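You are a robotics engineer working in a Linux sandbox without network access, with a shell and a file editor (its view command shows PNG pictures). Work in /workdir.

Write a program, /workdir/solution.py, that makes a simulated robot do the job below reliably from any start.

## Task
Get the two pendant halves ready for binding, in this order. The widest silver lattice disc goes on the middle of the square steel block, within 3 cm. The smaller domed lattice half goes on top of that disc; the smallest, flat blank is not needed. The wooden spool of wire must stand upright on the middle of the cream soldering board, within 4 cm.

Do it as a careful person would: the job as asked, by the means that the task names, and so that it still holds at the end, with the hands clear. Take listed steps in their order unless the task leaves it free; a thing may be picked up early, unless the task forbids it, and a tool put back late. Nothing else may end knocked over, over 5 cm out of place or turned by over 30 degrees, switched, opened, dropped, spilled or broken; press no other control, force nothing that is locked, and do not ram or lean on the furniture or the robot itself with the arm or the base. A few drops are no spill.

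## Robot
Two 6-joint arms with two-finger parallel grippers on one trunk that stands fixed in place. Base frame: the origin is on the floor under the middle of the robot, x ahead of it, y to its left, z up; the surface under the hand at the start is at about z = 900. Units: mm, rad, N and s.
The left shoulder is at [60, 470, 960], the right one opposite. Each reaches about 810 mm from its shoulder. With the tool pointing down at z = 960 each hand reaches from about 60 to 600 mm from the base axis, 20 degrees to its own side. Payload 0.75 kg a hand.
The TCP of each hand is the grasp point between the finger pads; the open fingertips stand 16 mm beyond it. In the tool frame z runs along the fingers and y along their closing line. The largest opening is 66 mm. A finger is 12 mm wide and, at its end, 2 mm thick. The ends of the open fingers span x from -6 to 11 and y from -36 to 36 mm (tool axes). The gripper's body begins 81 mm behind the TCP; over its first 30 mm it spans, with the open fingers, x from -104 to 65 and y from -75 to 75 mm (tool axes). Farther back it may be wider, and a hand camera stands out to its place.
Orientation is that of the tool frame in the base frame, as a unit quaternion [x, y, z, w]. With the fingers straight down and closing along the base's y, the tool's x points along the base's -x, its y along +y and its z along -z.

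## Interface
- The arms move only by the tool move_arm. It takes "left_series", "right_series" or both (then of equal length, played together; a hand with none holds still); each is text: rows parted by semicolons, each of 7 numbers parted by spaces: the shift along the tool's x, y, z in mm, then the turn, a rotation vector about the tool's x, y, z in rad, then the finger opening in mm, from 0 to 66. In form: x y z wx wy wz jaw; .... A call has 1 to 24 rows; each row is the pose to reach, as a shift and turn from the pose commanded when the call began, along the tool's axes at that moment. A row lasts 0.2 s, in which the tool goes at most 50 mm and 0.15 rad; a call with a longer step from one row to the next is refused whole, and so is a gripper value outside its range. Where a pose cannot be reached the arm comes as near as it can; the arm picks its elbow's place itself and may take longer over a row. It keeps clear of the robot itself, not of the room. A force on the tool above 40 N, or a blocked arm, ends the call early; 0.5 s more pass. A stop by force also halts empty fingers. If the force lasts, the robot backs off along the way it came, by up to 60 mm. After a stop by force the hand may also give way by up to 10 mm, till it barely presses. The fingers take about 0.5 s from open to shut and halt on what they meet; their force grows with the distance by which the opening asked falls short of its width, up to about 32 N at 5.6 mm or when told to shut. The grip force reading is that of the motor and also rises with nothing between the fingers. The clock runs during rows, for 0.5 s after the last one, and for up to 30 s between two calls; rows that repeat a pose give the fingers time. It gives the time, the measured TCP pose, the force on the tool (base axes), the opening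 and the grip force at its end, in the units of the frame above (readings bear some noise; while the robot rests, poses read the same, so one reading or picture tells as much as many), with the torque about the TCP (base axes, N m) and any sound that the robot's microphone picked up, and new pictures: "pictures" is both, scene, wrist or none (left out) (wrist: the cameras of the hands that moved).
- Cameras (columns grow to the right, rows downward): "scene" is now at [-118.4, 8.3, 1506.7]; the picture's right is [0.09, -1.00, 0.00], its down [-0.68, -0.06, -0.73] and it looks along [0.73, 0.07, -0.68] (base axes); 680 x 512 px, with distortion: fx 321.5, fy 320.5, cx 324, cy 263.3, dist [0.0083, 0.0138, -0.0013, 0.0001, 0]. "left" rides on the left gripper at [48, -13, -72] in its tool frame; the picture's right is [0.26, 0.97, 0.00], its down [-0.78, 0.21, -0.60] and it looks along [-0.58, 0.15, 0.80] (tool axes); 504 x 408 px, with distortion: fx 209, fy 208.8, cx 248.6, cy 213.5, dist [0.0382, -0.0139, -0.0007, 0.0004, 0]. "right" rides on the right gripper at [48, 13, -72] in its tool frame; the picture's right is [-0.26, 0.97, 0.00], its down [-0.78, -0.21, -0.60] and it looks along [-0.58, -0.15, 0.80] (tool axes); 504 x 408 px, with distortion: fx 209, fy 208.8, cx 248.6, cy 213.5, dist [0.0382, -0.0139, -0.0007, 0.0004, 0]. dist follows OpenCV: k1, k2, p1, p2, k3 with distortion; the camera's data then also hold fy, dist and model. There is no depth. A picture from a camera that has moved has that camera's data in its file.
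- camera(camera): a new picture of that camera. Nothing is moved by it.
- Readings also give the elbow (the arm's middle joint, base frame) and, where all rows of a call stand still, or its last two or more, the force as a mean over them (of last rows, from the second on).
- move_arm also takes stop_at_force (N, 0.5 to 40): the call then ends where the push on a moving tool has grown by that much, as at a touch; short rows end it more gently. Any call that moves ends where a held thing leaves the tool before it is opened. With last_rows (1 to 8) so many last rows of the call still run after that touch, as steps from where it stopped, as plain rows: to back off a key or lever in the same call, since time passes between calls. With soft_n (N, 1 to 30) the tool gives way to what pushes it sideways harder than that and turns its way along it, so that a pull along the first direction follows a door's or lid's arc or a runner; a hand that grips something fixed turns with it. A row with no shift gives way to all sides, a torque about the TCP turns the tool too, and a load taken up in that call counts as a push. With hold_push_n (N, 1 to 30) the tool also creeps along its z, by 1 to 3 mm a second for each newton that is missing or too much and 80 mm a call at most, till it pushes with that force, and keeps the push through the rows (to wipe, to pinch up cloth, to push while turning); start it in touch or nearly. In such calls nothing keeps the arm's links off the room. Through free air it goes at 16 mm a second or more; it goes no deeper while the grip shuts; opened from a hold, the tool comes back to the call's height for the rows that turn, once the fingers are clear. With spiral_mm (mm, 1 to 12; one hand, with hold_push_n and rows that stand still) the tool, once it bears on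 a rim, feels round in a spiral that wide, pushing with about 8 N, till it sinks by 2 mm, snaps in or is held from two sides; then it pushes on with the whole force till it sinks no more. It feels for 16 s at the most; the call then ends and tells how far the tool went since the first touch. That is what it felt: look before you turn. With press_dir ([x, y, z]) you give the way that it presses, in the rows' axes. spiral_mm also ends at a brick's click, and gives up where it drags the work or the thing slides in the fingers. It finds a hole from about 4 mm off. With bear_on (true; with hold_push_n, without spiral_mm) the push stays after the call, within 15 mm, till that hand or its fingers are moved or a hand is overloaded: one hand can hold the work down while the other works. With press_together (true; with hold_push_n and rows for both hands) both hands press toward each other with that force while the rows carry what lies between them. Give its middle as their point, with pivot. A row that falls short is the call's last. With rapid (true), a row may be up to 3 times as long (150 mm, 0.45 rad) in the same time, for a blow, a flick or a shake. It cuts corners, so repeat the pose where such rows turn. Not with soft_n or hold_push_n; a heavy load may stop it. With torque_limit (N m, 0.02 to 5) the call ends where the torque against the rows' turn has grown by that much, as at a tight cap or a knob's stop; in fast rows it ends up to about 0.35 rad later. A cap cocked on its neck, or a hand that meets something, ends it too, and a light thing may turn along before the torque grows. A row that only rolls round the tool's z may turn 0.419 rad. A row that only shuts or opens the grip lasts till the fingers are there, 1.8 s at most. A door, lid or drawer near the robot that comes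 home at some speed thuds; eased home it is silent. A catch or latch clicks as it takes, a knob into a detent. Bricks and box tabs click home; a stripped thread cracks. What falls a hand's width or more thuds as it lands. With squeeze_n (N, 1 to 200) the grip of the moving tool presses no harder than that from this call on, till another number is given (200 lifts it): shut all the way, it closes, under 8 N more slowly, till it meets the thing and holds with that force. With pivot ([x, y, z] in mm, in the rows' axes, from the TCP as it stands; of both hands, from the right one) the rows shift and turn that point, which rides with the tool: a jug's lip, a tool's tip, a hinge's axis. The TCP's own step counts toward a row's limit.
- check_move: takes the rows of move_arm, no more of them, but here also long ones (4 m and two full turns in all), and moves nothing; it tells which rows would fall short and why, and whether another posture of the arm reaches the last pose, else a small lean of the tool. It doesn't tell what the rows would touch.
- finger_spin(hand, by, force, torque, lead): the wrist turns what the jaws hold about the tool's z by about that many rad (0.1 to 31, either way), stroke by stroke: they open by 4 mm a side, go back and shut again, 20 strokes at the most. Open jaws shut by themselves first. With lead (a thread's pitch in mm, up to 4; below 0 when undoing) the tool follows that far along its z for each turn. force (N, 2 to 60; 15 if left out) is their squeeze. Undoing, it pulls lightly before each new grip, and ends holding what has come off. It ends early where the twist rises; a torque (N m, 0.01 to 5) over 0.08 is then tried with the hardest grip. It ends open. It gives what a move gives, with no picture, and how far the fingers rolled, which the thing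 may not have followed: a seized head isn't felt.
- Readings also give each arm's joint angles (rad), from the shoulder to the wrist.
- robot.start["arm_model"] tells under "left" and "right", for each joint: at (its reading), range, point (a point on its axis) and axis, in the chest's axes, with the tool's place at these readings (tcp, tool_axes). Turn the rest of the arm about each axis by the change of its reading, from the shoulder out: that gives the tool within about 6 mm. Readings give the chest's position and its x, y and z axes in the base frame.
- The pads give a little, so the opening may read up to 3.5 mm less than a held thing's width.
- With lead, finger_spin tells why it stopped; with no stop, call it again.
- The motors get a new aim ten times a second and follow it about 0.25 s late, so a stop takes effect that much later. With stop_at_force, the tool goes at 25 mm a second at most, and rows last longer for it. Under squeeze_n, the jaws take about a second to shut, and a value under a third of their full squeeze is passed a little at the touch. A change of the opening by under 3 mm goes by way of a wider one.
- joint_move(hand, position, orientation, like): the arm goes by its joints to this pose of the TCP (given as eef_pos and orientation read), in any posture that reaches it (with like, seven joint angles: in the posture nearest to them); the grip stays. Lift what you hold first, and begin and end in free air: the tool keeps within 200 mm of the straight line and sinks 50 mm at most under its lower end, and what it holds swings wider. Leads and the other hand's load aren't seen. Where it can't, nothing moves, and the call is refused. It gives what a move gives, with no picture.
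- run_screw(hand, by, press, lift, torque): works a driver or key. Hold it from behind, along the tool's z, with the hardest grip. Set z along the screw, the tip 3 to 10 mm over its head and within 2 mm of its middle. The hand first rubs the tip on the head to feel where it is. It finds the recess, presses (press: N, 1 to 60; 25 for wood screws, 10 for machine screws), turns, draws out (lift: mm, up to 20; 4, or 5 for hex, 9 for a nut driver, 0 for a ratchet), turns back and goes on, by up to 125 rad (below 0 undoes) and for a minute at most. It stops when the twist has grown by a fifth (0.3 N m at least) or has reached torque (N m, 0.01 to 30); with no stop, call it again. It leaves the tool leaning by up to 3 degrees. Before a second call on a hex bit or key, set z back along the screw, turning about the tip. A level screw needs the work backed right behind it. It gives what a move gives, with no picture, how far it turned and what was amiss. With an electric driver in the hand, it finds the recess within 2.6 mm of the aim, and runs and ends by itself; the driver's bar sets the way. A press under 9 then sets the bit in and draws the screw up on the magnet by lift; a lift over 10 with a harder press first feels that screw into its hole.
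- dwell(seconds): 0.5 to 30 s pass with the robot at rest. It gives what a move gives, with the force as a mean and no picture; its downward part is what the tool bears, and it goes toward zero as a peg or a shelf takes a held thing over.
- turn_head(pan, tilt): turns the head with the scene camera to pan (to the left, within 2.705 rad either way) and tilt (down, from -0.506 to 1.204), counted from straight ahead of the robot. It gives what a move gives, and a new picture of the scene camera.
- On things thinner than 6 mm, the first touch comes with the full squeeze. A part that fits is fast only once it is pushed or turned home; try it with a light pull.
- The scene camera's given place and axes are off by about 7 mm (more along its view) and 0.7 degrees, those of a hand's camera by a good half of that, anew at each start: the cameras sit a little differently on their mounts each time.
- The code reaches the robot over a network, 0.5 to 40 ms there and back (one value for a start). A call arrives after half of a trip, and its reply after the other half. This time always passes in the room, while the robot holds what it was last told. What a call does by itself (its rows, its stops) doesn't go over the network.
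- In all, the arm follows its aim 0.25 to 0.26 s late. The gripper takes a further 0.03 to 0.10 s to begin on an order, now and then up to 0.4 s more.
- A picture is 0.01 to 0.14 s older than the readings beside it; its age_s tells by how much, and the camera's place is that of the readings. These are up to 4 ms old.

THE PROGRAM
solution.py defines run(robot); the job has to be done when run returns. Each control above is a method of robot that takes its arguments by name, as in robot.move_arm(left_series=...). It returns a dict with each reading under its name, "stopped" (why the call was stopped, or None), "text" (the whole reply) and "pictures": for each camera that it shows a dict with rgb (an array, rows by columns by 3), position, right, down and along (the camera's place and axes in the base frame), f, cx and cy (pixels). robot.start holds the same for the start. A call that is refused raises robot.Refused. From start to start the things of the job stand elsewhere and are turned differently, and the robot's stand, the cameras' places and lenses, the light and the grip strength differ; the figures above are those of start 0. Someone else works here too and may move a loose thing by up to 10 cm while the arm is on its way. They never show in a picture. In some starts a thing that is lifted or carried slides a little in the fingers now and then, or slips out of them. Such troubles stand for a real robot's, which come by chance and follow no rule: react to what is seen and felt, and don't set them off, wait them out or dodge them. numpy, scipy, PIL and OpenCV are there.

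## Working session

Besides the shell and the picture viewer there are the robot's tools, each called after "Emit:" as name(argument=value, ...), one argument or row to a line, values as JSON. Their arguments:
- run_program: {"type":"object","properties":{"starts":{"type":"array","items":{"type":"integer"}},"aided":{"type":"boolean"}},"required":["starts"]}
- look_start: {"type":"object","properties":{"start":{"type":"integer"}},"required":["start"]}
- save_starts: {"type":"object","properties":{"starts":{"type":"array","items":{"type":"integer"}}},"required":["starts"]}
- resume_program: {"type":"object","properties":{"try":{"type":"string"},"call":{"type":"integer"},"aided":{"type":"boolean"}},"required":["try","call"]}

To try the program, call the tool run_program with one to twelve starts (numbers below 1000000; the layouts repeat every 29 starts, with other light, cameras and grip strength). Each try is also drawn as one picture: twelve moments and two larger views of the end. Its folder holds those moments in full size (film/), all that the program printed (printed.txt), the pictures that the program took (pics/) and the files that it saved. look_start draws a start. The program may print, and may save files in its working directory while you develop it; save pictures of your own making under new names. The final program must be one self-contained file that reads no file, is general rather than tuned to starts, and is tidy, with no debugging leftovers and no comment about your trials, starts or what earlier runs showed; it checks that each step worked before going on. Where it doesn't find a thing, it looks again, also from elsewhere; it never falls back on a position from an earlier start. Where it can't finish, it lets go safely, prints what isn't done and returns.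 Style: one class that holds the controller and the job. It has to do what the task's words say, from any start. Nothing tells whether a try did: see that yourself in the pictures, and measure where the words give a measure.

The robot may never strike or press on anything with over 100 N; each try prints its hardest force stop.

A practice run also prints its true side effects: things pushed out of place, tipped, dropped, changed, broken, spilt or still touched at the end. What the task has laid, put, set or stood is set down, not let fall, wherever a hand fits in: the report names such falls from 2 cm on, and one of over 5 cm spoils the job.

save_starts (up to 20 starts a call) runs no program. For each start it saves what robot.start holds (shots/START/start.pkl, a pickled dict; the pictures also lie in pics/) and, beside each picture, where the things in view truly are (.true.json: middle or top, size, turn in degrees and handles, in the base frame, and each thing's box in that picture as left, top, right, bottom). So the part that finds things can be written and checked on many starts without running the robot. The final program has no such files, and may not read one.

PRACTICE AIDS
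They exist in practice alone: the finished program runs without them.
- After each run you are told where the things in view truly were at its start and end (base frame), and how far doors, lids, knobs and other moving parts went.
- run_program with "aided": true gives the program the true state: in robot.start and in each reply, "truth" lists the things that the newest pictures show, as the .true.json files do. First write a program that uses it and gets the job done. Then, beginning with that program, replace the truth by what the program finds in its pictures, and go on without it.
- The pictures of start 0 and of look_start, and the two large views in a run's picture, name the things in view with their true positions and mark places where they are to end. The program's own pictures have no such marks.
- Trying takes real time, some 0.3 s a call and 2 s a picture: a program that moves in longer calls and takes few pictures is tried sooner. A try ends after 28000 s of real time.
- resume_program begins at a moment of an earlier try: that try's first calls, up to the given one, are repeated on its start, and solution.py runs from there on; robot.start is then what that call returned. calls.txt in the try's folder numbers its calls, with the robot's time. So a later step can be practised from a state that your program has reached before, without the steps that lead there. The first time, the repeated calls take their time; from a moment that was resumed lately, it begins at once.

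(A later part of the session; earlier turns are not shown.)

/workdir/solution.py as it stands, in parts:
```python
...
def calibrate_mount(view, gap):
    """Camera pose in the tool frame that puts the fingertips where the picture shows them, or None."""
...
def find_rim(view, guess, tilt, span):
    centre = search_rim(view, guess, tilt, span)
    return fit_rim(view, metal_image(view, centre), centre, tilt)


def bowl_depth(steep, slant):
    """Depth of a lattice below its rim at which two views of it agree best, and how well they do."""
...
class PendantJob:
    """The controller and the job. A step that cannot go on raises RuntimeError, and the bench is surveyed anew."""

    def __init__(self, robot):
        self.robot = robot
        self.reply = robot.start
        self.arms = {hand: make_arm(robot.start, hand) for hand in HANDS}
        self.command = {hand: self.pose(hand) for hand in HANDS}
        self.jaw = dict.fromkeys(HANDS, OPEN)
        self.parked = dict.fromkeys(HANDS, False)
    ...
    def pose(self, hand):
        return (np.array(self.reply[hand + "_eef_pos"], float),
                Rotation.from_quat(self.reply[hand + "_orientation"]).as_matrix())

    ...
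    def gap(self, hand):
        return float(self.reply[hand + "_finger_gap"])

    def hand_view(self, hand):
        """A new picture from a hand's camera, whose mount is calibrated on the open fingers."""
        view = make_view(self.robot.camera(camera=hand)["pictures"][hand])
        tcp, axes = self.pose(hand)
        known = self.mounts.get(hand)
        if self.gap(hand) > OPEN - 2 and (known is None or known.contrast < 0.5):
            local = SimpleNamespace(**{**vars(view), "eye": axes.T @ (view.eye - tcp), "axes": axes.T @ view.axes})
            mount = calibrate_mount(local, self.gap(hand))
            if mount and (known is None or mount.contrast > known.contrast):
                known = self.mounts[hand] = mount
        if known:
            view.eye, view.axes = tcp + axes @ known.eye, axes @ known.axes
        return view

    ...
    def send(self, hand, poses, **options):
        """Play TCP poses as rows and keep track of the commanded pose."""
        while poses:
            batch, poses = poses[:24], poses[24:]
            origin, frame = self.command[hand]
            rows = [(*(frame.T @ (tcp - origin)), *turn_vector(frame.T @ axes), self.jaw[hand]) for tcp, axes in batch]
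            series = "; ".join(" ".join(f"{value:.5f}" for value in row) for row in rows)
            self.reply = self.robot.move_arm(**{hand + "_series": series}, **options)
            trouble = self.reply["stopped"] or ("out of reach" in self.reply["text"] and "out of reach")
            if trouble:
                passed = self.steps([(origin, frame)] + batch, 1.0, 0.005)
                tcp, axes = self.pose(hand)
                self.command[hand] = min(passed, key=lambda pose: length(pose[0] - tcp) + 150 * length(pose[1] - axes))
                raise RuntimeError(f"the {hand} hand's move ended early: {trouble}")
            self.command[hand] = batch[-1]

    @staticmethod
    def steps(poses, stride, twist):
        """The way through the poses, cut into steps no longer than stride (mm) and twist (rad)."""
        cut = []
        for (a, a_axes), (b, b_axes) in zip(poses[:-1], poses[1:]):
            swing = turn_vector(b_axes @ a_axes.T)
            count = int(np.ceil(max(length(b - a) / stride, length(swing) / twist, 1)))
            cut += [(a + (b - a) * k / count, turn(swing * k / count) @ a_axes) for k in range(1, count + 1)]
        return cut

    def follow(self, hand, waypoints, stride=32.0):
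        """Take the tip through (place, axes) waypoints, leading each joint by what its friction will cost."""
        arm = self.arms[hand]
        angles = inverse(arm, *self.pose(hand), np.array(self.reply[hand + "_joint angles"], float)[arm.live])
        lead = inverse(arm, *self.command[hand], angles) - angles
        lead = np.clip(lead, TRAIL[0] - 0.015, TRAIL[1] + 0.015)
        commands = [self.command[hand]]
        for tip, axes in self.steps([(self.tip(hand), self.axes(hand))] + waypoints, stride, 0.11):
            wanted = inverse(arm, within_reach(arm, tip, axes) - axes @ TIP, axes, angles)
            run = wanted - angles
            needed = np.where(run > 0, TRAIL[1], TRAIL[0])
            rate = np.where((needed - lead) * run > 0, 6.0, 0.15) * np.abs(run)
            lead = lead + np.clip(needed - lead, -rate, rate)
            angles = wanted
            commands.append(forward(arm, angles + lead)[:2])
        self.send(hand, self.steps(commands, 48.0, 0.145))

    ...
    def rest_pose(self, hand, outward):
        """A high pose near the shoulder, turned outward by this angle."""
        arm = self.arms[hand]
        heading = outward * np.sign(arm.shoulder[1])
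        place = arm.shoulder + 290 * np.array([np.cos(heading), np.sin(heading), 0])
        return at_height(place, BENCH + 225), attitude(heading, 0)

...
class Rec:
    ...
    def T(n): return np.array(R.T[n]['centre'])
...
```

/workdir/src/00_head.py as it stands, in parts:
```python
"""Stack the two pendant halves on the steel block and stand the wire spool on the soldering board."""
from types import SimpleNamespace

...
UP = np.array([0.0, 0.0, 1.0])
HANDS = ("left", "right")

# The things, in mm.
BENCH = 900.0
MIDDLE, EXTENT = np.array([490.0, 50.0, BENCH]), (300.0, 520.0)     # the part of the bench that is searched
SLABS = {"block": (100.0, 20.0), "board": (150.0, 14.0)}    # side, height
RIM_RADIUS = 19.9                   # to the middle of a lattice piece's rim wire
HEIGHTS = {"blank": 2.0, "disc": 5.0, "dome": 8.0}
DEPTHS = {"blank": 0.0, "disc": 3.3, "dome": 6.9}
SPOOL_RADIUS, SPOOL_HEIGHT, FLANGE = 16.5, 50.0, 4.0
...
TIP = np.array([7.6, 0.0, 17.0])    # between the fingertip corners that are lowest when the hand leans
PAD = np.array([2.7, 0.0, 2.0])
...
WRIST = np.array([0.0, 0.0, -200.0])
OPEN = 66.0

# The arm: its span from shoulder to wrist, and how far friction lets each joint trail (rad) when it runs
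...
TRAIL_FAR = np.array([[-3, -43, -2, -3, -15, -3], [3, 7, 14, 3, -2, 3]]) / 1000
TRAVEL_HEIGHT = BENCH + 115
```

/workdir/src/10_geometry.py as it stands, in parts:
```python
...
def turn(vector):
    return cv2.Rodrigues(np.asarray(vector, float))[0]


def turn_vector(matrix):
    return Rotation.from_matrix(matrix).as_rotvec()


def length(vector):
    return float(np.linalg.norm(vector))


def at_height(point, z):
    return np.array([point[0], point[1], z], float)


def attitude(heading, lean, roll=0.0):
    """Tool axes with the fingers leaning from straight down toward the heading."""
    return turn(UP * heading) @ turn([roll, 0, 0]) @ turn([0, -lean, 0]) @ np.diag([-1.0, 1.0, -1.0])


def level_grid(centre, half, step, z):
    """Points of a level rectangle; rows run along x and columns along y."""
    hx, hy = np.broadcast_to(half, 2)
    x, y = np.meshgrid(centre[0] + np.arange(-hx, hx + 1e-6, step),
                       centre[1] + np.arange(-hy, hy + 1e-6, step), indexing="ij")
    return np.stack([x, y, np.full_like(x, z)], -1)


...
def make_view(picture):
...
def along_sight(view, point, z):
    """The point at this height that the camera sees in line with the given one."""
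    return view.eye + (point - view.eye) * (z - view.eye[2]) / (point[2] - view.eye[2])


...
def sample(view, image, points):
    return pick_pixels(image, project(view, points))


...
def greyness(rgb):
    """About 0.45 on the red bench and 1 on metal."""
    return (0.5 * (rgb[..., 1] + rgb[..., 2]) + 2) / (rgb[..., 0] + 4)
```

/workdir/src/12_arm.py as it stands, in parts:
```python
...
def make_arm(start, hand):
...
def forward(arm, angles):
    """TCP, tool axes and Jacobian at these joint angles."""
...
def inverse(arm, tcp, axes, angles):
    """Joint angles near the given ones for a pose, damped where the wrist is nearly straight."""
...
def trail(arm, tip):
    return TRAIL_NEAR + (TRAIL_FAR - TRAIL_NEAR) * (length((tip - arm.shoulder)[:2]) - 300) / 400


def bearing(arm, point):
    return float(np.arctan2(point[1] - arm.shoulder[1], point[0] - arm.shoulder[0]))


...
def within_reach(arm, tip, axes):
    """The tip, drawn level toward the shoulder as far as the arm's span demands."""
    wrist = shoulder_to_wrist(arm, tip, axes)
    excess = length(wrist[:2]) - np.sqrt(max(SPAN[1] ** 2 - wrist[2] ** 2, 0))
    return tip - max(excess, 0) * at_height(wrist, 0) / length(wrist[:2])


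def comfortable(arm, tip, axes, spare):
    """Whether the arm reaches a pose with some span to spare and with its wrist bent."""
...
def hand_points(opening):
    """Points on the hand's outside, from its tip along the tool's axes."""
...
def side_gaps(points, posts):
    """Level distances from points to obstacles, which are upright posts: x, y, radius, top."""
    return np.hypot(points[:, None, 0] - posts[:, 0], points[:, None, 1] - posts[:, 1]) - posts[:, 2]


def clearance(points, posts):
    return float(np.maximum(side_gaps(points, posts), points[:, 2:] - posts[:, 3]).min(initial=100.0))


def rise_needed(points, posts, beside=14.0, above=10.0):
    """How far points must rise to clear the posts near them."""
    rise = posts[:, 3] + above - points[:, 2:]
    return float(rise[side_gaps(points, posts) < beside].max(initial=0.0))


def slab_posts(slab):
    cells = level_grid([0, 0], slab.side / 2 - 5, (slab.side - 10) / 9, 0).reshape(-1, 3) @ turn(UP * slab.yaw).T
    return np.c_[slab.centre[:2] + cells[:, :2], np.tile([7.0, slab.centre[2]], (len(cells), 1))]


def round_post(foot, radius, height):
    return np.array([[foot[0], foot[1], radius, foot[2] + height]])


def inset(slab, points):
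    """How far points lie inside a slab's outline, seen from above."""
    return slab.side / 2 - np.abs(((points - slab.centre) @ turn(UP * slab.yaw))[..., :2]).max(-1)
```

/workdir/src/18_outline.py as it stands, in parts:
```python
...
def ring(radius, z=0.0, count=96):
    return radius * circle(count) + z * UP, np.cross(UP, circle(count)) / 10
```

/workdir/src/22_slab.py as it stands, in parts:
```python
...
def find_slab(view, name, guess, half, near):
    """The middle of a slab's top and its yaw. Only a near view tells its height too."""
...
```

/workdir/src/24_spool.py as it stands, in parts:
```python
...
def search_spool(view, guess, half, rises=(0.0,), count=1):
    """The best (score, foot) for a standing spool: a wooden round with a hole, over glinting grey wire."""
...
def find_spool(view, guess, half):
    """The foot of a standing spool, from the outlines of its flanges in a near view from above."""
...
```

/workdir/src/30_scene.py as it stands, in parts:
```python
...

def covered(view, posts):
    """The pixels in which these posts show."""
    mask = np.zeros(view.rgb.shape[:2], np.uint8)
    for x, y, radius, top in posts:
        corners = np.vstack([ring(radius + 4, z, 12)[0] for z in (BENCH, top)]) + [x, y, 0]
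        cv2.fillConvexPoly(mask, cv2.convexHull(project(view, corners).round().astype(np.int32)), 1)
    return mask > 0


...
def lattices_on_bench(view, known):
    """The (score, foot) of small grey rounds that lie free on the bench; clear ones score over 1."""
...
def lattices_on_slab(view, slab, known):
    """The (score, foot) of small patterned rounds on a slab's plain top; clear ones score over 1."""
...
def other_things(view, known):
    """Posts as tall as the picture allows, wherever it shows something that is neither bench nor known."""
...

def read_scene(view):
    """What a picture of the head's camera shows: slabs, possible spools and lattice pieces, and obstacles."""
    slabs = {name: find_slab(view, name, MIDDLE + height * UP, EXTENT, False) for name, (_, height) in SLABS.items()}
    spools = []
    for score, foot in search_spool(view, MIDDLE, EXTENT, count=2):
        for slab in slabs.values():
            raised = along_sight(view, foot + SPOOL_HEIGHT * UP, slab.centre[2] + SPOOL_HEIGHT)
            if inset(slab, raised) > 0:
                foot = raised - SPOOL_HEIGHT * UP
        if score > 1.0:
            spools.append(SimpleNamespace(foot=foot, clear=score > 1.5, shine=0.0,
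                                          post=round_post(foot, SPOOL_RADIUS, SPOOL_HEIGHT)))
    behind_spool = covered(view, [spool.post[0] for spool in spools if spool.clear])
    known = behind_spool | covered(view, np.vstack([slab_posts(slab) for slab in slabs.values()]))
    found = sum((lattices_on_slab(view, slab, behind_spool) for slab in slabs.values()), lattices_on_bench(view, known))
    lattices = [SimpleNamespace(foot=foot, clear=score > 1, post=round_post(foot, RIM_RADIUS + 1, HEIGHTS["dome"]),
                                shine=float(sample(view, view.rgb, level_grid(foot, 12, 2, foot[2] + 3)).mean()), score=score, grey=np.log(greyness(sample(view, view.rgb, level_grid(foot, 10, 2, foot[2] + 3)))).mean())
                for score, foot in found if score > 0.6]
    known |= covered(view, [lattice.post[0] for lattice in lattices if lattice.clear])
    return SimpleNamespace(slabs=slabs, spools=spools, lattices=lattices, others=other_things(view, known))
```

```bash
cd /workdir && python3 - <<'EOF'
p='/workdir/src/30_scene.py'; s=open(p).read()
s=s[:s.index('def read_scene')]+'''def shine(view, foot):
    """How brightly a lattice piece mirrors the lamp: the shallow disc does so least and the flat blank most."""
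    patch = sample(view, view.rgb, level_grid(foot, 11, 2.0, foot[2] + 3))
    return float(np.log(patch.mean() + 1) + 4 * np.log(greyness(patch)).mean())


def read_scene(view):
    """What the head's camera shows: the slabs, what may be the spool or a lattice piece, and other things."""
    slabs = {name: find_slab(view, name, MIDDLE + height * UP, EXTENT, False) for name, (_, height) in SLABS.items()}
    spools = []
    for score, foot in search_spool(view, MIDDLE, EXTENT, count=2):
        for slab in slabs.values():
            raised = along_sight(view, foot + SPOOL_HEIGHT * UP, slab.centre[2] + SPOOL_HEIGHT)
            if inset(slab, raised) > 0:
                foot = raised - SPOOL_HEIGHT * UP
        if score > 1.0:
            spools.append(SimpleNamespace(foot=foot, clear=score > 1.5, rank=-score,
                                          posts=round_post(foot, SPOOL_RADIUS, SPOOL_HEIGHT)))
    for slab in slabs.values():
        slab.posts = slab_posts(slab)
    behind_spool = covered(view, [spool for spool in spools if spool.clear])
    known = behind_spool | covered(view, slabs.values())
    found = lattices_on_bench(view, known)
    for slab in slabs.values():
        found += lattices_on_slab(view, slab, behind_spool)
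    lattices = [SimpleNamespace(foot=foot, clear=score > 1, rank=shine(view, foot),
                                posts=round_post(foot, RIM_RADIUS + 1, HEIGHTS["dome"]))
                for score, foot in found if score > 0.6]
    known |= covered(view, [lattice for lattice in lattices if lattice.clear])
    return SimpleNamespace(slabs=slabs, spools=spools, lattices=lattices, others=other_things(view, known))
'''
s=s.replace('''def covered(view, posts):
    """The pixels in which these posts show."""''','''def covered(view, things):
    """The pixels in which these things show."""''').replace("for x, y, radius, top in posts:","for x, y, radius, top in (post for thing in things for post in thing.posts):")
open(p,'w').write(s)

p='/workdir/src/00_head.py'; s=open(p).read()
s=s.replace("TRAVEL_HEIGHT = BENCH + 115","TRAVEL_HEIGHT = BENCH + 120")
s=s.replace('''# The things, in mm.''','''# The steps in their order: the thing, the slab it goes on, and how far from the middle it may be left (mm).
STEPS = {"disc": ("block", 18.0), "dome": ("block", 25.0), "spool": ("board", 25.0)}
ROUNDS = 24

# The things, in mm.''')
open(p,'w').write(s)

p='/workdir/src/12_arm.py'; s=open(p).read()
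s+='''

def best_stance(arm, point, hold, lean, opening, posts, spare):
    """Cost and heading of the best way to bring the tool's point `hold` to a point at this lean."""
    best = (np.inf, 0.0)
    for swing in (0, 0.25, -0.25, 0.5, -0.5, 0.8, -0.8, 1.1, -1.1):
        heading = bearing(arm, point) + swing
        axes = attitude(heading, lean)
        tip = point + axes @ (TIP - hold)
        if comfortable(arm, tip, axes, spare) and comfortable(arm, tip + 35 * UP, axes, spare - 6):
            room = clearance(tip + hand_points(opening) @ axes.T, posts)
            best = min(best, (0.5 * abs(swing) + (max(16 - room, 0) / 12) ** 2, heading))
    return best


def plan_grip(arms, name, source, target, source_posts, target_posts):
    """The hand, the lean and the headings with which a thing is best taken from source to target, or None."""
    if name == "spool":
        hold, height, opening, leans = PAD, SPOOL_GRIP, OPEN, np.arange(0.6, 1.16, 0.05)
    else:
        hold, height, opening, leans = TIP, 0.0, RIM_OPENING, np.arange(0.45, 0.96, 0.05)
    ends = [(point + height * UP, posts[side_gaps(point[None], posts)[0] < 200])
            for point, posts in ((source, source_posts), (target, target_posts))]
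    best = None
    for (hand, arm), lean, (spare, penalty) in product(arms.items(), leans, ((24, 0.0), (8, 0.6))):
        (first_cost, heading), (last_cost, last_heading) = (
            best_stance(arm, point, hold, lean, opening, posts, spare) for point, posts in ends)
        cost = first_cost + last_cost + lean + penalty + length(source - arm.shoulder) / 2000
        if cost < (best.cost if best else np.inf):
            best = SimpleNamespace(cost=cost, name=name, hand=hand, lean=lean, roll=0.0, opening=opening,
                                   heading=heading, last_heading=last_heading)
    return best


def plan_carry(arm, start, end, body, floor, posts):
    """Waypoints from one (tip, axes) to another that keep the body's points clear and as low as may be."""
    swing = turn_vector(end[1] @ start[1].T)
    span = at_height(end[0] - start[0], 0)
    shares = np.linspace(0, 1, int(length(span) / 12 + length(swing) / 0.1) + 3)
    across = np.cross(UP, span) / max(length(span), 100.0)
    ways = []
    for bulge in (0, 35, -35, 70, -70, 110, -110):
        way = [(at_height(start[0] + share * span + bulge * np.sin(np.pi * share) * across, floor),
                turn(share * swing) @ start[1]) for share in shares]
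        rises = ndimage.maximum_filter1d([rise_needed(tip + body @ axes.T, posts) for tip, axes in way], 5)
        way = [(tip + rise * UP, axes) for (tip, axes), rise in zip(way, rises)]
        strain = np.mean([not comfortable(arm, tip, axes, 0) for tip, axes in way])
        ways.append((rises.max() + rises.mean() + 0.1 * abs(bulge) + 500 * strain, way))
    return min(ways, key=lambda option: option[0])[1] + [end]
'''
open(p,'w').write(s)
p='/workdir/src/00_head.py'; s=open(p).read()
s=s.replace("from types import","from itertools import product\nfrom types import").replace("OPEN = 66.0\n","OPEN, RIM_OPENING = 66.0, 56.0\nSPOOL_GRIP = 33.0                   # height of the pads above the spool's foot\n")
open(p,'w').write(s)
EOF
cat > src/50_control.py <<'EOF'


class PendantJob:
    """The controller and the job. A step that cannot go on raises RuntimeError, and the bench is surveyed anew."""

    def __init__(self, robot):
        self.robot = robot
        self.reply = robot.start
        self.arms = {hand: make_arm(robot.start, hand) for hand in HANDS}
        self.command = {hand: self.pose(hand) for hand in HANDS}
        self.jaw = dict.fromkeys(HANDS, OPEN)
        self.parked = dict.fromkeys(HANDS, False)
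        self.mounts = {}
        self.gazes = cycle(GAZES)
        self.gaze = next(self.gazes)
        self.scene = None
        self.offset = np.zeros(3)       # where the working hand finds things, less where the head sees them
        self.held = None
        self.examined = []
        self.done = []
        for hand in HANDS:
            if hand in robot.start.get("pictures", {}):
                self.hand_view(hand, robot.start)

    # ------------------------------------------------------------ readings

    def pose(self, hand):
        return (np.array(self.reply[hand + "_eef_pos"], float),
                Rotation.from_quat(self.reply[hand + "_orientation"]).as_matrix())

    def tip(self, hand):
        tcp, axes = self.pose(hand)
        return tcp + axes @ TIP

    def axes(self, hand):
        return self.pose(hand)[1]

    def gap(self, hand):
        return float(self.reply[hand + "_finger_gap"])

    def hand_view(self, hand, reply=None):
        """A new picture from a hand's camera, whose mount is calibrated on the open fingers."""
        view = make_view((reply or self.robot.camera(camera=hand))["pictures"][hand])
        tcp, axes = self.pose(hand)
        known = self.mounts.get(hand)
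        if self.gap(hand) > OPEN - 2 and (known is None or known.contrast < 0.6):
            local = SimpleNamespace(**{**vars(view), "eye": axes.T @ (view.eye - tcp), "axes": axes.T @ view.axes})
            mount = calibrate_mount(local, self.gap(hand))
            if mount and (known is None or mount.contrast > known.contrast):
                known = self.mounts[hand] = mount
        if known:
            view.eye, view.axes = tcp + axes @ known.eye, axes @ known.axes
        return view

    # -------------------------------------------------------------- motion

    def send(self, hand, poses, **options):
        """Play TCP poses as rows and keep track of the commanded pose."""
        while poses:
            batch, poses = poses[:24], poses[24:]
            origin, frame = self.command[hand]
            rows = [(*(frame.T @ (tcp - origin)), *turn_vector(frame.T @ axes), self.jaw[hand]) for tcp, axes in batch]
            series = "; ".join(" ".join(f"{value:.5f}" for value in row) for row in rows)
            self.reply = self.robot.move_arm(**{hand + "_series": series}, **options)
            self.command[hand] = batch[-1]
            if self.reply["stopped"]:
                self.command[hand] = self.pose(hand)
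                raise RuntimeError(self.reply["stopped"])
            if "out of reach" in self.reply["text"]:
                tcp, axes = self.pose(hand)
                self.command[hand] = min(steps([(origin, frame)] + batch, 1.0, 0.005),
                                         key=lambda pose: length(pose[0] - tcp) + 150 * length(pose[1] - axes))
                raise RuntimeError(f"a pose was out of the {hand} hand's reach")

    def follow(self, hand, waypoints, stride=32.0):
        """Take the tip through (place, axes) waypoints, leading each joint by what its friction will cost."""
        arm = self.arms[hand]
        angles = inverse(arm, *self.pose(hand), np.array(self.reply[hand + "_joint angles"], float)[arm.live])
        backward, onward = trail(arm, self.tip(hand))
        lead = np.clip(inverse(arm, *self.command[hand], angles) - angles, backward - 0.02, onward + 0.015)
        commands = [self.command[hand]]
        for tip, axes in steps([(self.tip(hand), self.axes(hand))] + waypoints, stride, 0.11):
            wanted = inverse(arm, within_reach(arm, tip, axes) - axes @ TIP, axes, angles)
            run = wanted - angles
            backward, onward = trail(arm, tip)
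            needed = np.where(run > 0, onward, backward)
            rate = np.where((needed - lead) * run > 0, 6.0, 0.15) * np.abs(run)
            lead = lead + np.clip(needed - lead, -rate, rate)
            angles = wanted
            commands.append(forward(arm, angles + lead)[:2])
        self.send(hand, steps(commands, 48.0, 0.145))

    def reach(self, hand, tip, axes, stride=12.0, within=4.0):
        """Go straight to a pose, and correct what the readings say is still missing."""
        tip = within_reach(self.arms[hand], tip, axes)
        for _ in range(3):
            if length(self.tip(hand) - tip) < within and length(self.axes(hand) - axes) < 0.03:
                break
            self.follow(hand, [(tip, axes)], stride)

    def nudge(self, hand, shift):
        tcp, axes = self.command[hand]
        self.send(hand, steps([(tcp, axes), (tcp + shift, axes)], 4.0, 0.1))

    def set_jaw(self, hand, opening, **options):
        self.jaw[hand] = opening
        self.send(hand, [self.command[hand]] * 3, **options)

    def sink(self, hand, goal, beyond=0.0):
        """Lower the tip in small steps onto the goal, or this far beyond it. True if it came to bear on something."""
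        stalls, free_push = 0, None
        for _ in range(40):
            before = self.tip(hand)
            error = goal - before
            if error[2] > beyond - 0.6:
                return False
            drop = float(np.clip(-error[2] - 3, 1.5, 4.0))
            self.nudge(hand, at_height(np.clip(0.6 * error, -4, 4) * (stalls == 0), -drop))
            push = self.reply[hand + "_force"][2]
            if before[2] - self.tip(hand)[2] > 0.4 * drop:
                stalls, free_push = 0, push if free_push is None else min(push, free_push + 1)
                continue
            stalls += 1
            pressing = push > (14 if free_push is None else free_push + 6)
            if pressing or stalls >= (2 if self.tip(hand)[2] < goal[2] + 2 else 3):
                return True
        return False

    def rest_pose(self, hand, outward):
        """A high pose near the shoulder, turned outward by this angle."""
        arm = self.arms[hand]
        heading = outward * np.sign(arm.shoulder[1])
        return at_height(arm.shoulder + 290 * ahead(heading), BENCH + 225), attitude(heading, 0)

    def look_down_on(self, hand, place, heading):
        """Bring an empty hand over a place, above everything on the bench, and take as steep a picture as it can."""
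        for lean in np.arange(0.1, 1.2, 0.05):
            axes = attitude(heading, lean)
            tip = at_height(place - (TRAVEL_HEIGHT - place[2]) * np.tan(lean) * ahead(heading), TRAVEL_HEIGHT)
            if comfortable(self.arms[hand], tip, axes, 10):
                break
        else:
            raise RuntimeError(f"the {hand} hand cannot look at {place[:2].round()}")
        here = self.tip(hand)
        if self.parked[hand]:
            way = [self.rest_pose(hand, 0.3), self.rest_pose(hand, -0.4)]
        else:
            way = [(at_height(here, max(here[2], TRAVEL_HEIGHT)), self.axes(hand))]
        self.parked[hand], self.jaw[hand] = False, OPEN
        self.follow(hand, way + [(tip, axes)])
        return self.hand_view(hand)

    def park(self, hand):
        if not self.parked[hand]:
            here = self.tip(hand)
            if here[2] < TRAVEL_HEIGHT - 15:
                self.follow(hand, [(at_height(here, TRAVEL_HEIGHT), self.axes(hand))], 20.0)
            self.jaw[hand] = OPEN
            self.follow(hand, [self.rest_pose(hand, outward) for outward in (-0.4, 0.3, 1.0)])
            self.parked[hand] = True

    # ------------------------------------------------------------ surveying

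    def survey(self):
        """Look at the bench with both hands out of the way, and take back steps that no longer hold."""
        for hand in HANDS:
            self.park(hand)
        self.reply = self.robot.turn_head(pan=self.gaze[0], tilt=self.gaze[1])
        self.scene = read_scene(make_view(self.reply["pictures"]["scene"]))
        for name, slab in self.scene.slabs.items():
            if slab.seen < 0.6:
                self.look_elsewhere(name)
        for name in self.done:
            slab, tolerance = STEPS[name]
            middle = self.scene.slabs[slab].centre
            if not any(length(thing.foot - middle) < tolerance + 10 for thing in self.candidates(name)):
                print(f"The {name} is no longer on the middle of the {slab}.")
                self.done = self.done[:self.done.index(name)]
                break

    def look_elsewhere(self, name):
        self.gaze = next(self.gazes)
        raise RuntimeError(f"the {name} is not in view")

    def candidates(self, name):
        return self.scene.spools if name == "spool" else self.scene.lattices

    def likeliest(self, name):
        """The candidate to examine next: one known to be the thing, else one that was examined least."""
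        def order(thing):
            kinds = [kind for foot, kind in self.examined if length(foot - thing.foot) < 12]
            return -1 if kinds[-1:] == [name] else len(kinds), not thing.clear, thing.rank

        if not self.candidates(name):
            self.look_elsewhere(name)
        return min(self.candidates(name), key=order)

    def obstacles(self, thing, over=None):
        """The posts of everything but the thing itself, and but what lies at or under the place `over`."""
        slabs = [slab for slab in self.scene.slabs.values() if over is None or inset(slab, over) < 0]
        loose = [other for other in self.scene.spools + self.scene.lattices
                 if other.clear and other is not thing and (over is None or length(other.foot - over) > 25)]
        return np.vstack([self.scene.others] + [other.posts for other in slabs + loose])

    def plan(self, name, thing):
        """A grip that takes the thing to its slab or, where no hand can, to a free place where another hand can."""
        def grip_for(source, target):
            return plan_grip(self.arms, name, source, target,
                             self.obstacles(thing, source), self.obstacles(thing, target))

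        middle = self.scene.slabs[STEPS[name][0]].centre
        grip = grip_for(thing.foot, middle)
        if grip:
            return grip
        places = level_grid([480, 0], (120, 160), 20.0, BENCH).reshape(-1, 3)
        room = side_gaps(places, self.obstacles(thing)).min(1)
        for place in places[np.argsort(np.abs(places[:, 1]) - 10 * np.minimum(room, 60))[:8]]:
            grip = grip_for(place, middle) and grip_for(thing.foot, place)
            if grip:
                return grip
        raise RuntimeError(f"no hand can take the {name} from {thing.foot[:2].round()} to its place")

    # ------------------------------------------------------------- handling

    def level(self, grip, tilt):
        """Axes of the grip, trimmed by the tilt that level things appear to have: the hand's own error."""
        grip.roll, pitch = np.clip((turn(-UP * grip.heading) @ [*tilt, 0])[:2], -0.12, 0.12)
        if self.held is None:
            grip.lean = min(grip.lean, (1.18 if grip.name == "spool" else 0.95) - pitch)
        return attitude(grip.heading, grip.lean, grip.roll)

    def examine(self, grip, thing):
        """What a candidate is, by two near looks, and its outline."""
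        hand, axes = grip.hand, attitude(grip.heading, grip.lean)
        if grip.name == "spool":
            spool = find_spool(self.look_down_on(hand, thing.foot + 25 * UP, grip.heading), thing.foot, 44)
            if is_spool(spool):
                tip = spool.centre + SPOOL_GRIP * UP - 45 * axes[:, 2]
                self.follow(hand, [(at_height(tip, spool.centre[2] + 105 - (axes @ (EYE - TIP))[2]), axes)], 20.0)
                spool = find_spool(self.hand_view(hand), spool.centre, 20)
            return "spool" if is_spool(spool) else None, spool
        steep = find_rim(self.look_down_on(hand, thing.foot, grip.heading), thing.foot + 5 * UP, 44)
        if steep.seen < 0.4:
            return None, steep
        self.follow(hand, [(steep.centre + rise * UP, axes) for rise in (70, 38)], 20.0)
        slant = find_rim(self.hand_view(hand), steep.centre, 18, steep.tilt)
        depth, agreement = bowl_depth(steep, slant)
        if slant.seen < 0.4 or agreement < 0.3:
            return None, slant
        slant.upturned = depth < 0
        return min(DEPTHS, key=lambda kind: abs(DEPTHS[kind] - abs(depth))), slant

    def surround_half(self, grip, rim):
        """Bring the fingertips down on both sides of a rim; gives the foot of the piece."""
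        hand, axes = grip.hand, self.level(grip, rim.tilt)
        height = 0.7 if rim.upturned else HEIGHTS[grip.name] - 0.7
        self.jaw[hand] = grip.opening
        self.reach(hand, rim.centre + 12 * UP, axes, 8.0)
        rim = find_rim(self.hand_view(hand), rim.centre, 10, rim.tilt, 0.01, 6.0)
        if rim.seen < 0.4:
            raise RuntimeError(f"the {grip.name} is no longer under the hand")
        foot = rim.centre - height * UP
        self.sink(hand, foot + max(height - 5.0, 0.4) * UP)
        if length(self.tip(hand) - foot) > 7:
            raise RuntimeError(f"the fingers did not get down around the {grip.name}")
        return foot

    def surround_spool(self, grip, spool):
        """Slide the fingers along both sides of the spool; gives its foot."""
        hand, axes = grip.hand, self.level(grip, spool.tilt)
        tip = spool.centre + turn([*spool.tilt, 0]) @ UP * SPOOL_GRIP + axes @ (TIP - PAD)
        self.reach(hand, tip - 38 * axes[:, 2], axes)
        self.reach(hand, tip, axes, 8.0, 3.0)
        return spool.centre

    def check_hold(self):
        grip = self.held
        width = 2 * SPOOL_RADIUS - 2 if grip.name == "spool" else 2 * RIM_RADIUS
        if abs(self.gap(grip.hand) - width) > 5:
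            raise RuntimeError(f"the fingers, {self.gap(grip.hand):.0f} mm apart, do not hold the {grip.name}")

    def grasp(self, grip, foot):
        self.held = grip
        grip.origin, grip.origin_axes = self.tip(grip.hand), self.axes(grip.hand)
        grip.foot = grip.origin_axes.T @ (foot - grip.origin) * [1, 0, 1]
        self.set_jaw(grip.hand, 0.0, squeeze_n=SQUEEZE)
        self.check_hold()

    def carry(self, thing, foot, axes):
        """Take the held thing, low over the bench and around what stands there, till its foot is at a place."""
        grip = self.held
        hand = grip.hand
        load = grip.foot + ring(RIM_RADIUS, 0, 12)[0] @ axes
        floor = BENCH + self.offset[2] + (36 if grip.name == "spool" else 24) - (axes @ grip.foot)[2]
        way = plan_carry(self.arms[hand], (self.tip(hand), self.axes(hand)), (foot - axes @ grip.foot, axes),
                         np.vstack([load, hand_points(self.gap(hand))]), floor,
                         self.obstacles(thing) + np.insert(self.offset, 2, 0))
        self.reach(hand, *way[0], 10.0, 5.0)
        self.check_hold()
        self.follow(hand, way[1:], 16.0)
        self.reach(hand, *way[-1], 10.0, 6.0)
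        self.check_hold()

    def hover(self, foot, axes):
        self.reach(self.held.hand, foot - axes @ self.held.foot, axes)
        self.check_hold()

    def sight_goal(self, thing):
        """Carry the held thing to its slab and find there, with the hand's camera, where its foot is to go."""
        grip = self.held
        name = STEPS[grip.name][0]
        back = (65 if name == "board" else 15) * ahead(grip.heading)
        middle = grip.target + self.offset
        self.carry(thing, middle - back + 22 * UP, attitude(grip.heading, grip.lean, grip.roll))
        for _ in range(3):
            slab = find_slab(self.hand_view(grip.hand), name, middle, 120, True)
            moved = length(slab.centre - middle)
            if slab.seen > 0.5 and moved < 40:
                break
            if slab.seen > 0.35:
                middle = at_height(slab.centre, middle[2])
            else:
                back = back + 25 * ahead(grip.heading)
            self.carry(thing, middle - back + 26 * UP, attitude(grip.heading, grip.lean, grip.roll))
        else:
            raise RuntimeError(f"the {name} is not where it was seen")
        axes = self.level(grip, slab.tilt)
        if grip.name != "dome":
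            return slab.centre, axes
        self.hover(slab.centre + 38 * UP, axes)
        disc = find_rim(self.hand_view(grip.hand), slab.centre + 4 * UP, 20, slab.tilt, 0.01, 4.0)
        if disc.seen < 0.4:
            raise RuntimeError("the disc does not show on the block")
        return at_height(disc.centre, slab.centre[2] + 1.3), axes

    def set_down(self, foot, axes):
        """Lower the held thing till it bears, let go and lift the fingers off it."""
        grip = self.held
        self.hover(foot + 16 * UP, axes)
        if not self.sink(grip.hand, foot - axes @ grip.foot, 12.0):
            raise RuntimeError(f"nothing bears the {grip.name} where it is to go")
        self.check_hold()
        self.release()

    def release(self):
        grip, self.held = self.held, None
        hand, axes = grip.hand, self.axes(grip.hand)
        self.nudge(hand, 2.5 * UP)
        self.set_jaw(hand, grip.opening)
        away = 15 * UP - 45 * axes[:, 2] if grip.name == "spool" else 40 * UP
        self.reach(hand, self.tip(hand) + away, axes, 10.0, 8.0)

    def recover(self):
        """After a trouble, put back what is still held."""
        grip = self.held
        if grip and self.gap(grip.hand) > 20:
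            foot = grip.origin + grip.origin_axes @ grip.foot
            if length(self.tip(grip.hand) - grip.origin) > 6:
                self.carry(grip.thing, foot + 20 * UP, grip.origin_axes)
                self.sink(grip.hand, grip.origin, 25.0)
            self.release()
        self.held = None

    # -------------------------------------------------------------- the job

    def confirm(self, grip, goal):
        """Look at what was set down: it has to be where it was put, and that near the middle of its slab."""
        slab_name, tolerance = STEPS[grip.name]
        view = self.look_down_on(grip.hand, goal, grip.heading)
        slab = find_slab(view, slab_name, goal, 40, True)
        if grip.name == "spool":
            found = find_spool(view, goal, 30)
            there = is_spool(found)
        else:
            found = find_rim(view, at_height(goal, slab.centre[2] + 6), 16, slab.tilt, 0.01, 4.0)
            there = found.seen > 0.3
        off = length((found.centre - slab.centre)[:2])
        if not there or slab.seen < 0.4 or off > tolerance:
            raise RuntimeError(f"the {grip.name} does not show on the middle of the {slab_name}")
        print(f"The {grip.name} is {off:.0f} mm from the middle of the {slab_name}.")
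        self.done.append(grip.name)

    def move(self, name):
        thing = self.likeliest(name)
        self.examined.append((thing.foot, None))
        grip = self.plan(name, thing)
        grip.thing = thing
        kind, outline = self.examine(grip, thing)
        self.examined[-1] = thing.foot, kind
        if kind != name:
            raise RuntimeError(f"looking for the {name} at {thing.foot[:2].round()} showed {kind or 'nothing'}")
        foot = self.surround_spool(grip, outline) if name == "spool" else self.surround_half(grip, outline)
        self.offset = np.clip(foot - thing.foot, [-25, -25, -12], [25, 25, 12])
        self.grasp(grip, foot)
        grip.heading = grip.last_heading
        if grip.target[2] == BENCH:
            goal, axes = grip.target + self.offset, attitude(grip.heading, grip.lean, grip.roll)
            self.carry(thing, goal + 24 * UP, axes)
            self.set_down(goal, axes)
        else:
            goal, axes = self.sight_goal(thing)
            self.set_down(goal, axes)
            self.confirm(grip, goal)

    def attempt(self, action):
        try:
            return action()
        except (RuntimeError, self.robot.Refused) as trouble:
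            print(f"Trouble: {trouble}.")

    def advance(self):
        """One round of work; True once the survey shows the whole job done."""
        self.survey()
        if len(self.done) == len(STEPS):
            return True
        self.move(list(STEPS)[len(self.done)])
        return False

    def run(self):
        for _ in range(ROUNDS):
            if self.attempt(self.advance):
                print("The job is done.")
                return
            self.attempt(self.recover)
            if self.held:
                self.attempt(lambda: self.sink(self.held.hand, self.tip(self.held.hand) - 60 * UP))
                self.attempt(self.release)
        self.attempt(self.survey)
        print("Not done: " + (", ".join(f"placing the {name}" for name in STEPS if name not in self.done) or "nothing"))
EOF
cat > src/90_run.py <<'EOF'


def run(robot):
    PendantJob(robot).run()
EOF
python3 - <<'EOF'
p='/workdir/src/10_geometry.py'; s=open(p).read()
s=s.replace('''def attitude(''','''def ahead(heading):
    return np.array([np.cos(heading), np.sin(heading), 0.0])


def attitude(''')
s=s.replace('''def level_grid(''','''def steps(poses, stride, twist):
    """The way through the poses, cut into steps no longer than stride (mm) and twist (rad)."""
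    cut = []
    for (a, a_axes), (b, b_axes) in zip(poses[:-1], poses[1:]):
        swing = turn_vector(b_axes @ a_axes.T)
        count = int(np.ceil(max(length(b - a) / stride, length(swing) / twist, 1)))
        cut += [(a + (b - a) * k / count, turn(swing * k / count) @ a_axes) for k in range(1, count + 1)]
    return cut


def level_grid(''')
open(p,'w').write(s)
p='/workdir/src/00_head.py'; s=open(p).read()
s=s.replace("ROUNDS = 24\n","ROUNDS = 24\nGAZES = ((0.05, 0.8), (0.3, 0.9), (-0.25, 0.9), (0.0, 0.65))        # the head's pan and tilt\n")
s=s.replace("WRIST = ","EYE = np.array([48.0, 0.0, -72.0])\nWRIST = ").replace("SPOOL_GRIP =","SQUEEZE = 20.0                      # N\nSPOOL_GRIP =")
open(p,'w').write(s)
open('/workdir/src/24_spool.py','a').write('''

def is_spool(found):
    return found.score > 1.1 and found.seen > 0.45
''')
EOF
cat > dev2.py <<'EOF'


import pickle, traceback, inspect, builtins
np.set_printoptions(precision=1,suppress=True,linewidth=200)
DBG=[]
def dbg(*a): DBG.append(' '.join(str(x) for x in a))
def print(*a): dbg('PRINT',*a); builtins.print(*a)
NAMES={'disc':'part-formed pendant half','dome':'finished pendant half','spool':'binding wire spool','block':'steel bench block','board':'soldering board'}
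class Rec:
    def __init__(s,robot):
        s.r=robot; s.start=robot.start; s.Refused=robot.Refused; s.log=[('start',{},robot.start)]; s.T={}; s.job=None; s.upd(robot.start)
    def upd(s,r):
        for th in r.get('truth') or []:
            if 'centre' in th and 'size' in th:
                old=s.T.get(th['name']); s.T[th['name']]=th
                if old and (length(np.array(old['centre'])-th['centre'])>2.5 or abs(old.get('tilt',0)-th.get('tilt',0))>2): dbg('      T',th['name'][:9],th['centre'],th.get('tilt'))
    def __getattr__(s,n):
        def f(**kw):
            st=[fr.function for fr in inspect.stack(0)[1:8] if fr.function not in('send','attempt','run','advance','hand_view','move','<lambda>','w')]
            tag='/'.join(st[:3][::-1]); r=getattr(s.r,n)(**kw)
            if n=='move_arm':
                h='left' if 'left_series' in kw else 'right'; R=Rotation.from_quat(r[h+'_orientation']).as_matrix()
                dbg(' ',len(s.log),tag,h[0],np.array(r[h+'_eef_pos'])+R@TIP,'F',r[h+'_force'],r[h+'_finger_gap'])
            s.upd(r)
            s.log.append((n+':'+tag,dict(kw=kw,reply=s.job.reply if n=='camera' else None,cmd=dict(s.job.command),T=dict(s.T)),r)); return r
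        return f
def spy(name,show):
    g=globals()[name]
    def w(*a,**k):
        r=g(*a,**k); dbg('   *',name,show(r)); return r
    globals()[name]=w
def run(robot):
    DBG.clear(); R=Rec(robot); j=R.job=PendantJob(R)
    fit=lambda r:f'{r.centre} tilt {np.degrees(r.tilt)} seen {r.seen:.2f} score {getattr(r,"score",0):.2f}'
    for n in('find_rim','find_slab','find_spool'): spy(n,fit)
    spy('bowl_depth',lambda r:f'{r[0]} {r[1]:.2f}'); spy('calibrate_mount',lambda r:r and f'{r.eye} {r.contrast:.2f}')
    spy('plan_grip',lambda g:g and f'{g.name} {g.hand} cost {g.cost:.2f} lean {g.lean:.2f} head {g.heading:.2f} {g.last_heading:.2f}')
    spy('plan_carry',lambda w:f'top {max(p[2] for p,_ in w):.0f} first {w[0][0]} mid {w[len(w)//2][0]} end {w[-1][0]}')
    spy('read_scene',lambda S:' '.join(f'{k}{t.foot.astype(int)}{"+" if t.clear else "-"}{t.rank:.1f}' for k,T in(('S',S.spools),('L',S.lattices)) for t in T))
    hv=j.hand_view
    def hand_view(h,reply=None):
        v=hv(h,reply); R.log[-1][1]['cam']=(v.eye,v.axes); dbg(' ',len(R.log)-1,'picture'); return v
    j.hand_view=hand_view
    try:
        globals().get('hook',lambda *a:None)(j,R); j.run()
    except Exception: dbg(traceback.format_exc()); builtins.print(traceback.format_exc()[-300:])
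    finally: pickle.dump(R.log,open('log.pkl','wb')); open('debug.txt','w').write('\n'.join(DBG)+'\n')
EOF
python3 - <<'EOF'
p='/workdir/src/12_arm.py'; s=open(p).read()
s=s.replace("heading=heading, last_heading=last_heading)","heading=heading, last_heading=last_heading, target=target)")
open(p,'w').write(s)
EOF
cat src/*.py dev2.py > solution.py; python3 -m pyflakes solution.py 2>&1 | head; python3 -c "import solution"
```

```text
python3.13: No module named pyflakes
```

Emit:
run_program(
  starts=[0,1,17],
  aided=true,
)

```text
start 0: the program crashed; ended at 0 s after 0 calls; force stops 0; side effects: none; picture: runs/007_start0/film.png
truly, at the start (base frame, mm): part-formed pendant half middle [461.0, 305.0, 902.0], turned 46.0 degrees; steel bench block top [600.0, 221.0, 920.0], turned 63.0 degrees; finished pendant half middle [325.0, 286.0, 904.0], turned 131.0 degrees; binding wire spool middle [679.0, 56.0, 925.0], turned -179.0 degrees; soldering board top [400.0, 82.0, 914.0], turned -11.0 degrees; soldering board middle [400.0, 82.0, 907.0], turned -9.0 degrees; gas knob middle [610.0, -387.0, 1056.0], turned to 0.0 degrees (shut 0.0, open 90.0); spark button middle [601.0, -361.0, 1025.0], slid to -0.0 (shut 0.0, open 5.0); medium doming die middle [610.0, 370.0, 926.0], turned -90.0 degrees; steel bench block middle [600.0, 221.0, 910.0], turned 69.0 degrees; butane torch middle [616.0, -403.0, 972.0], turned -70.0 degrees; medium ball punch middle [610.0, 566.0, 955.0], turned -90.0 degrees; nail brush middle [562.0, -700.0, 917.0], turned -90.0 degrees
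truly, at the end (base frame, mm): part-formed pendant half middle [461.0, 305.0, 902.0], turned 46.0 degrees; steel bench block top [600.0, 221.0, 920.0], turned 63.0 degrees; finished pendant half middle [325.0, 286.0, 904.0], turned 131.0 degrees; binding wire spool middle [679.0, 56.0, 925.0], turned -179.0 degrees; soldering board top [400.0, 82.0, 914.0], turned -11.0 degrees; soldering board middle [400.0, 82.0, 907.0], turned -9.0 degrees; gas knob middle [610.0, -387.0, 1056.0], turned to 0.0 degrees (shut 0.0, open 90.0); spark button middle [601.0, -361.0, 1025.0], slid to -0.0 (shut 0.0, open 5.0); medium doming die middle [610.0, 370.0, 926.0], turned -90.0 degrees; steel bench block middle [600.0, 221.0, 910.0], turned 69.0 degrees; butane torch middle [616.0, -403.0, 972.0], turned -70.0 degrees; medium ball punch middle [610.0, 566.0, 955.0], turned -90.0 degrees; nail brush middle [562.0, -700.0, 917.0], turned -90.0 degrees
truly, parts that move: gas knob turns from 0 (shut) to 90 (open) degrees: 0 at the start, 0 to 0 on the way, 0 at the end; spark button slides from 0 (shut) to 5 (open) mm: -0 at the start, -0 to -0 on the way, -0 at the end
Traceback (most recent call last):
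  File "solution.py", line 1110, in run
    DBG.clear(); R=Rec(robot); j=R.job=PendantJob(R)
                                       ~~~~~~~~~~^^^
  File "solution.py", line 658, in __init__
    self.gazes = cycle(GAZES)
                 ^^^^^
NameError: name 'cycle' is not defined. Did you mean: 'circle'?

start 1: the program crashed; ended at 0 s after 0 calls; force stops 0; side effects: none; picture: runs/007_start1/film.png
truly, at the start (base frame, mm): part-formed pendant half middle [295.0, 302.0, 902.0], turned -1.0 degrees; steel bench block top [486.0, 123.0, 920.0], turned -176.0 degrees; finished pendant half middle [317.0, 102.0, 904.0], turned 85.0 degrees; binding wire spool middle [585.0, 31.0, 925.0], turned -177.0 degrees; soldering board top [371.0, -62.0, 914.0], turned -38.0 degrees; soldering board middle [371.0, -62.0, 907.0], turned -36.0 degrees; steel bench block middle [486.0, 123.0, 910.0], turned -170.0 degrees; medium doming die middle [560.0, 320.0, 926.0], turned -90.0 degrees; silver ring middle [482.0, -263.0, 906.0], turned -90.0 degrees; silver ring middle [474.0, -287.0, 906.0], turned -90.0 degrees; silver ring middle [506.0, -263.0, 906.0], turned -90.0 degrees; parts dish middle [494.0, -280.0, 909.0], turned -90.0 degrees; hand file middle [569.0, -275.0, 911.0], turned -86.0 degrees; silver ring middle [514.0, -286.0, 906.0], turned -90.0 degrees; medium ball punch middle [560.0, 516.0, 955.0], turned -90.0 degrees
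truly, at the end (base frame, mm): part-formed pendant half middle [295.0, 302.0, 902.0], turned -1.0 degrees; steel bench block top [486.0, 123.0, 920.0], turned -176.0 degrees; finished pendant half middle [317.0, 102.0, 904.0], turned 85.0 degrees; binding wire spool middle [585.0, 31.0, 925.0], turned -177.0 degrees; soldering board top [371.0, -62.0, 914.0], turned -38.0 degrees; soldering board middle [371.0, -62.0, 907.0], turned -36.0 degrees; steel bench block middle [486.0, 123.0, 910.0], turned -170.0 degrees; medium doming die middle [560.0, 320.0, 926.0], turned -90.0 degrees; silver ring middle [482.0, -263.0, 906.0], turned -90.0 degrees; silver ring middle [474.0, -287.0, 906.0], turned -90.0 degrees; silver ring middle [506.0, -263.0, 906.0], turned -90.0 degrees; parts dish middle [494.0, -280.0, 909.0], turned -90.0 degrees; hand file middle [569.0, -275.0, 911.0], turned -86.0 degrees; silver ring middle [514.0, -286.0, 906.0], turned -90.0 degrees; medium ball punch middle [560.0, 516.0, 955.0], turned -90.0 degrees
Traceback (most recent call last):
  File "solution.py", line 1110, in run
    DBG.clear(); R=Rec(robot); j=R.job=PendantJob(R)
                                       ~~~~~~~~~~^^^
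  File "solution.py", line 658, in __init__
    self.gazes = cycle(GAZES)
                 ^^^^^
NameError: name 'cycle' is not defined. Did you mean: 'circle'?

start 17: the program crashed; ended at 0 s after 0 calls; force stops 0; side effects: none; picture: runs/007_start17/film.png
truly, at the start (base frame, mm): part-formed pendant half middle [436.0, 149.0, 902.0], turned -59.0 degrees; steel bench block top [559.0, 1.0, 920.0], turned -52.0 degrees; finished pendant half middle [289.0, -74.0, 904.0], turned 160.0 degrees; binding wire spool middle [621.0, -184.0, 925.0], turned -137.0 degrees; soldering board top [301.0, -270.0, 914.0], turned -96.0 degrees; soldering board middle [301.0, -270.0, 907.0], turned -94.0 degrees; silver ring middle [493.0, -363.0, 906.0], turned -90.0 degrees; silver ring middle [517.0, -363.0, 906.0], turned -90.0 degrees; parts dish middle [505.0, -380.0, 909.0], turned -90.0 degrees; steel bench block middle [559.0, 1.0, 910.0], turned -46.0 degrees; silver ring middle [525.0, -387.0, 906.0], turned -90.0 degrees; hand file middle [580.0, -375.0, 911.0], turned -86.0 degrees; medium doming die middle [560.0, 220.0, 926.0], turned -90.0 degrees; pendant blank middle [515.0, -490.0, 901.0], turned -90.0 degrees
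truly, at the end (base frame, mm): part-formed pendant half middle [436.0, 149.0, 902.0], turned -59.0 degrees; steel bench block top [559.0, 1.0, 920.0], turned -52.0 degrees; finished pendant half middle [289.0, -74.0, 904.0], turned 160.0 degrees; binding wire spool middle [621.0, -184.0, 925.0], turned -137.0 degrees; soldering board top [301.0, -270.0, 914.0], turned -96.0 degrees; soldering board middle [301.0, -270.0, 907.0], turned -94.0 degrees; silver ring middle [493.0, -363.0, 906.0], turned -90.0 degrees; silver ring middle [517.0, -363.0, 906.0], turned -90.0 degrees; parts dish middle [505.0, -380.0, 909.0], turned -90.0 degrees; steel bench block middle [559.0, 1.0, 910.0], turned -46.0 degrees; silver ring middle [525.0, -387.0, 906.0], turned -90.0 degrees; hand file middle [580.0, -375.0, 911.0], turned -86.0 degrees; medium doming die middle [560.0, 220.0, 926.0], turned -90.0 degrees; pendant blank middle [515.0, -490.0, 901.0], turned -90.0 degrees
Traceback (most recent call last):
  File "solution.py", line 1110, in run
    DBG.clear(); R=Rec(robot); j=R.job=PendantJob(R)
                                       ~~~~~~~~~~^^^
  File "solution.py", line 658, in __init__
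    self.gazes = cycle(GAZES)
                 ^^^^^
NameError: name 'cycle' is not defined. Did you mean: 'circle'?
```

```bash
cd /workdir && sed -i 's/from itertools import product/from itertools import cycle, product/' src/00_head.py && cat > check.py <<'EOF'
import dis,builtins,types,re
src=open('solution.py').read(); g={}; code=compile(src,'solution.py','exec'); exec(code,g)
used=set()
def walk(c):
    for i in dis.get_instructions(c):
        if i.opname in('LOAD_GLOBAL','LOAD_NAME'):
            used.add(i.argval)
            if i.argval not in g and not hasattr(builtins,i.argval): print('UNDEFINED',i.argval,c.co_name)
    for k in c.co_consts:
        if isinstance(k,types.CodeType): walk(k)
walk(code)
print('unused',[n for n in g if n not in used and not n.startswith('__') and n!='run'], 'long',[i+1 for i,l in enumerate(src.split('import pickle')[0].split('\n')) if len(l)>120])
cls=g['PendantJob']; attrs=set(re.findall(r'self\.(\w+)',src)); setted=set(re.findall(r'self\.(\w+) = ',src))
print('missing attrs',[a for a in attrs if a not in setted and not hasattr(cls,a)],'unused methods',[m for m in vars(cls) if not m.startswith('__') and m not in attrs and m!='run'])
EOF
cat > build.sh <<'EOF'
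#!/bin/bash
cd /workdir; cat src/*.py "$@" > solution.py; python3 check.py
EOF
chmod +x build.sh; bash build.sh dev2.py
```

```text
unused ['NAMES'] long []
missing attrs [] unused methods []
```

Emit:
run_program(
  starts=[0],
  aided=true,
)

```text
start 0: the program ran to its end; ended at 141 s after 100 calls; force stops 0; side effects: none; picture: runs/008_start0/film.png
truly, at the start (base frame, mm): part-formed pendant half middle [461.0, 305.0, 902.0], turned 46.0 degrees; steel bench block top [600.0, 221.0, 920.0], turned 63.0 degrees; finished pendant half middle [325.0, 286.0, 904.0], turned 131.0 degrees; binding wire spool middle [679.0, 56.0, 925.0], turned -179.0 degrees; soldering board top [400.0, 82.0, 914.0], turned -11.0 degrees; soldering board middle [400.0, 82.0, 907.0], turned -9.0 degrees; gas knob middle [610.0, -387.0, 1056.0], turned to 0.0 degrees (shut 0.0, open 90.0); spark button middle [601.0, -361.0, 1025.0], slid to -0.0 (shut 0.0, open 5.0); medium doming die middle [610.0, 370.0, 926.0], turned -90.0 degrees; steel bench block middle [600.0, 221.0, 910.0], turned 69.0 degrees; butane torch middle [616.0, -403.0, 972.0], turned -70.0 degrees; medium ball punch middle [610.0, 566.0, 955.0], turned -90.0 degrees; nail brush middle [562.0, -700.0, 917.0], turned -90.0 degrees
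truly, at the end (base frame, mm): part-formed pendant half middle [601.0, 220.0, 922.0], turned 42.0 degrees; steel bench block top [600.0, 221.0, 920.0], turned 63.0 degrees; finished pendant half middle [602.0, 220.0, 926.0], turned 139.0 degrees; binding wire spool middle [400.0, 86.0, 939.0], turned 120.0 degrees; soldering board top [400.0, 82.0, 914.0], turned -11.0 degrees; nail brush middle [562.0, -700.0, 917.0], turned -90.0 degrees; slim ball punch middle [610.0, 722.0, 951.0], turned -90.0 degrees; smaller ball punch middle [610.0, 670.0, 952.0], turned -90.0 degrees; smallest ball punch middle [610.0, 774.0, 950.0], turned -90.0 degrees; small ball punch middle [610.0, 618.0, 953.0], turned -90.0 degrees; punch rack middle [610.0, 670.0, 920.0], turned -90.0 degrees
truly, parts that move: gas knob turns from 0 (shut) to 90 (open) degrees: 0 at the start, 0 to 0 on the way, 0 at the end; spark button slides from 0 (shut) to 5 (open) mm: -0 at the start, -0 to -0 on the way, -0 at the end; chain-nose pliers handle turns from 0 (shut) to 28 (open) degrees: 0 at the start, 0 to 0 on the way, 0 at the end
The disc is 2 mm from the middle of the block.
The dome is 6 mm from the middle of the block.
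The spool is 4 mm from the middle of the board.
The job is done.
```

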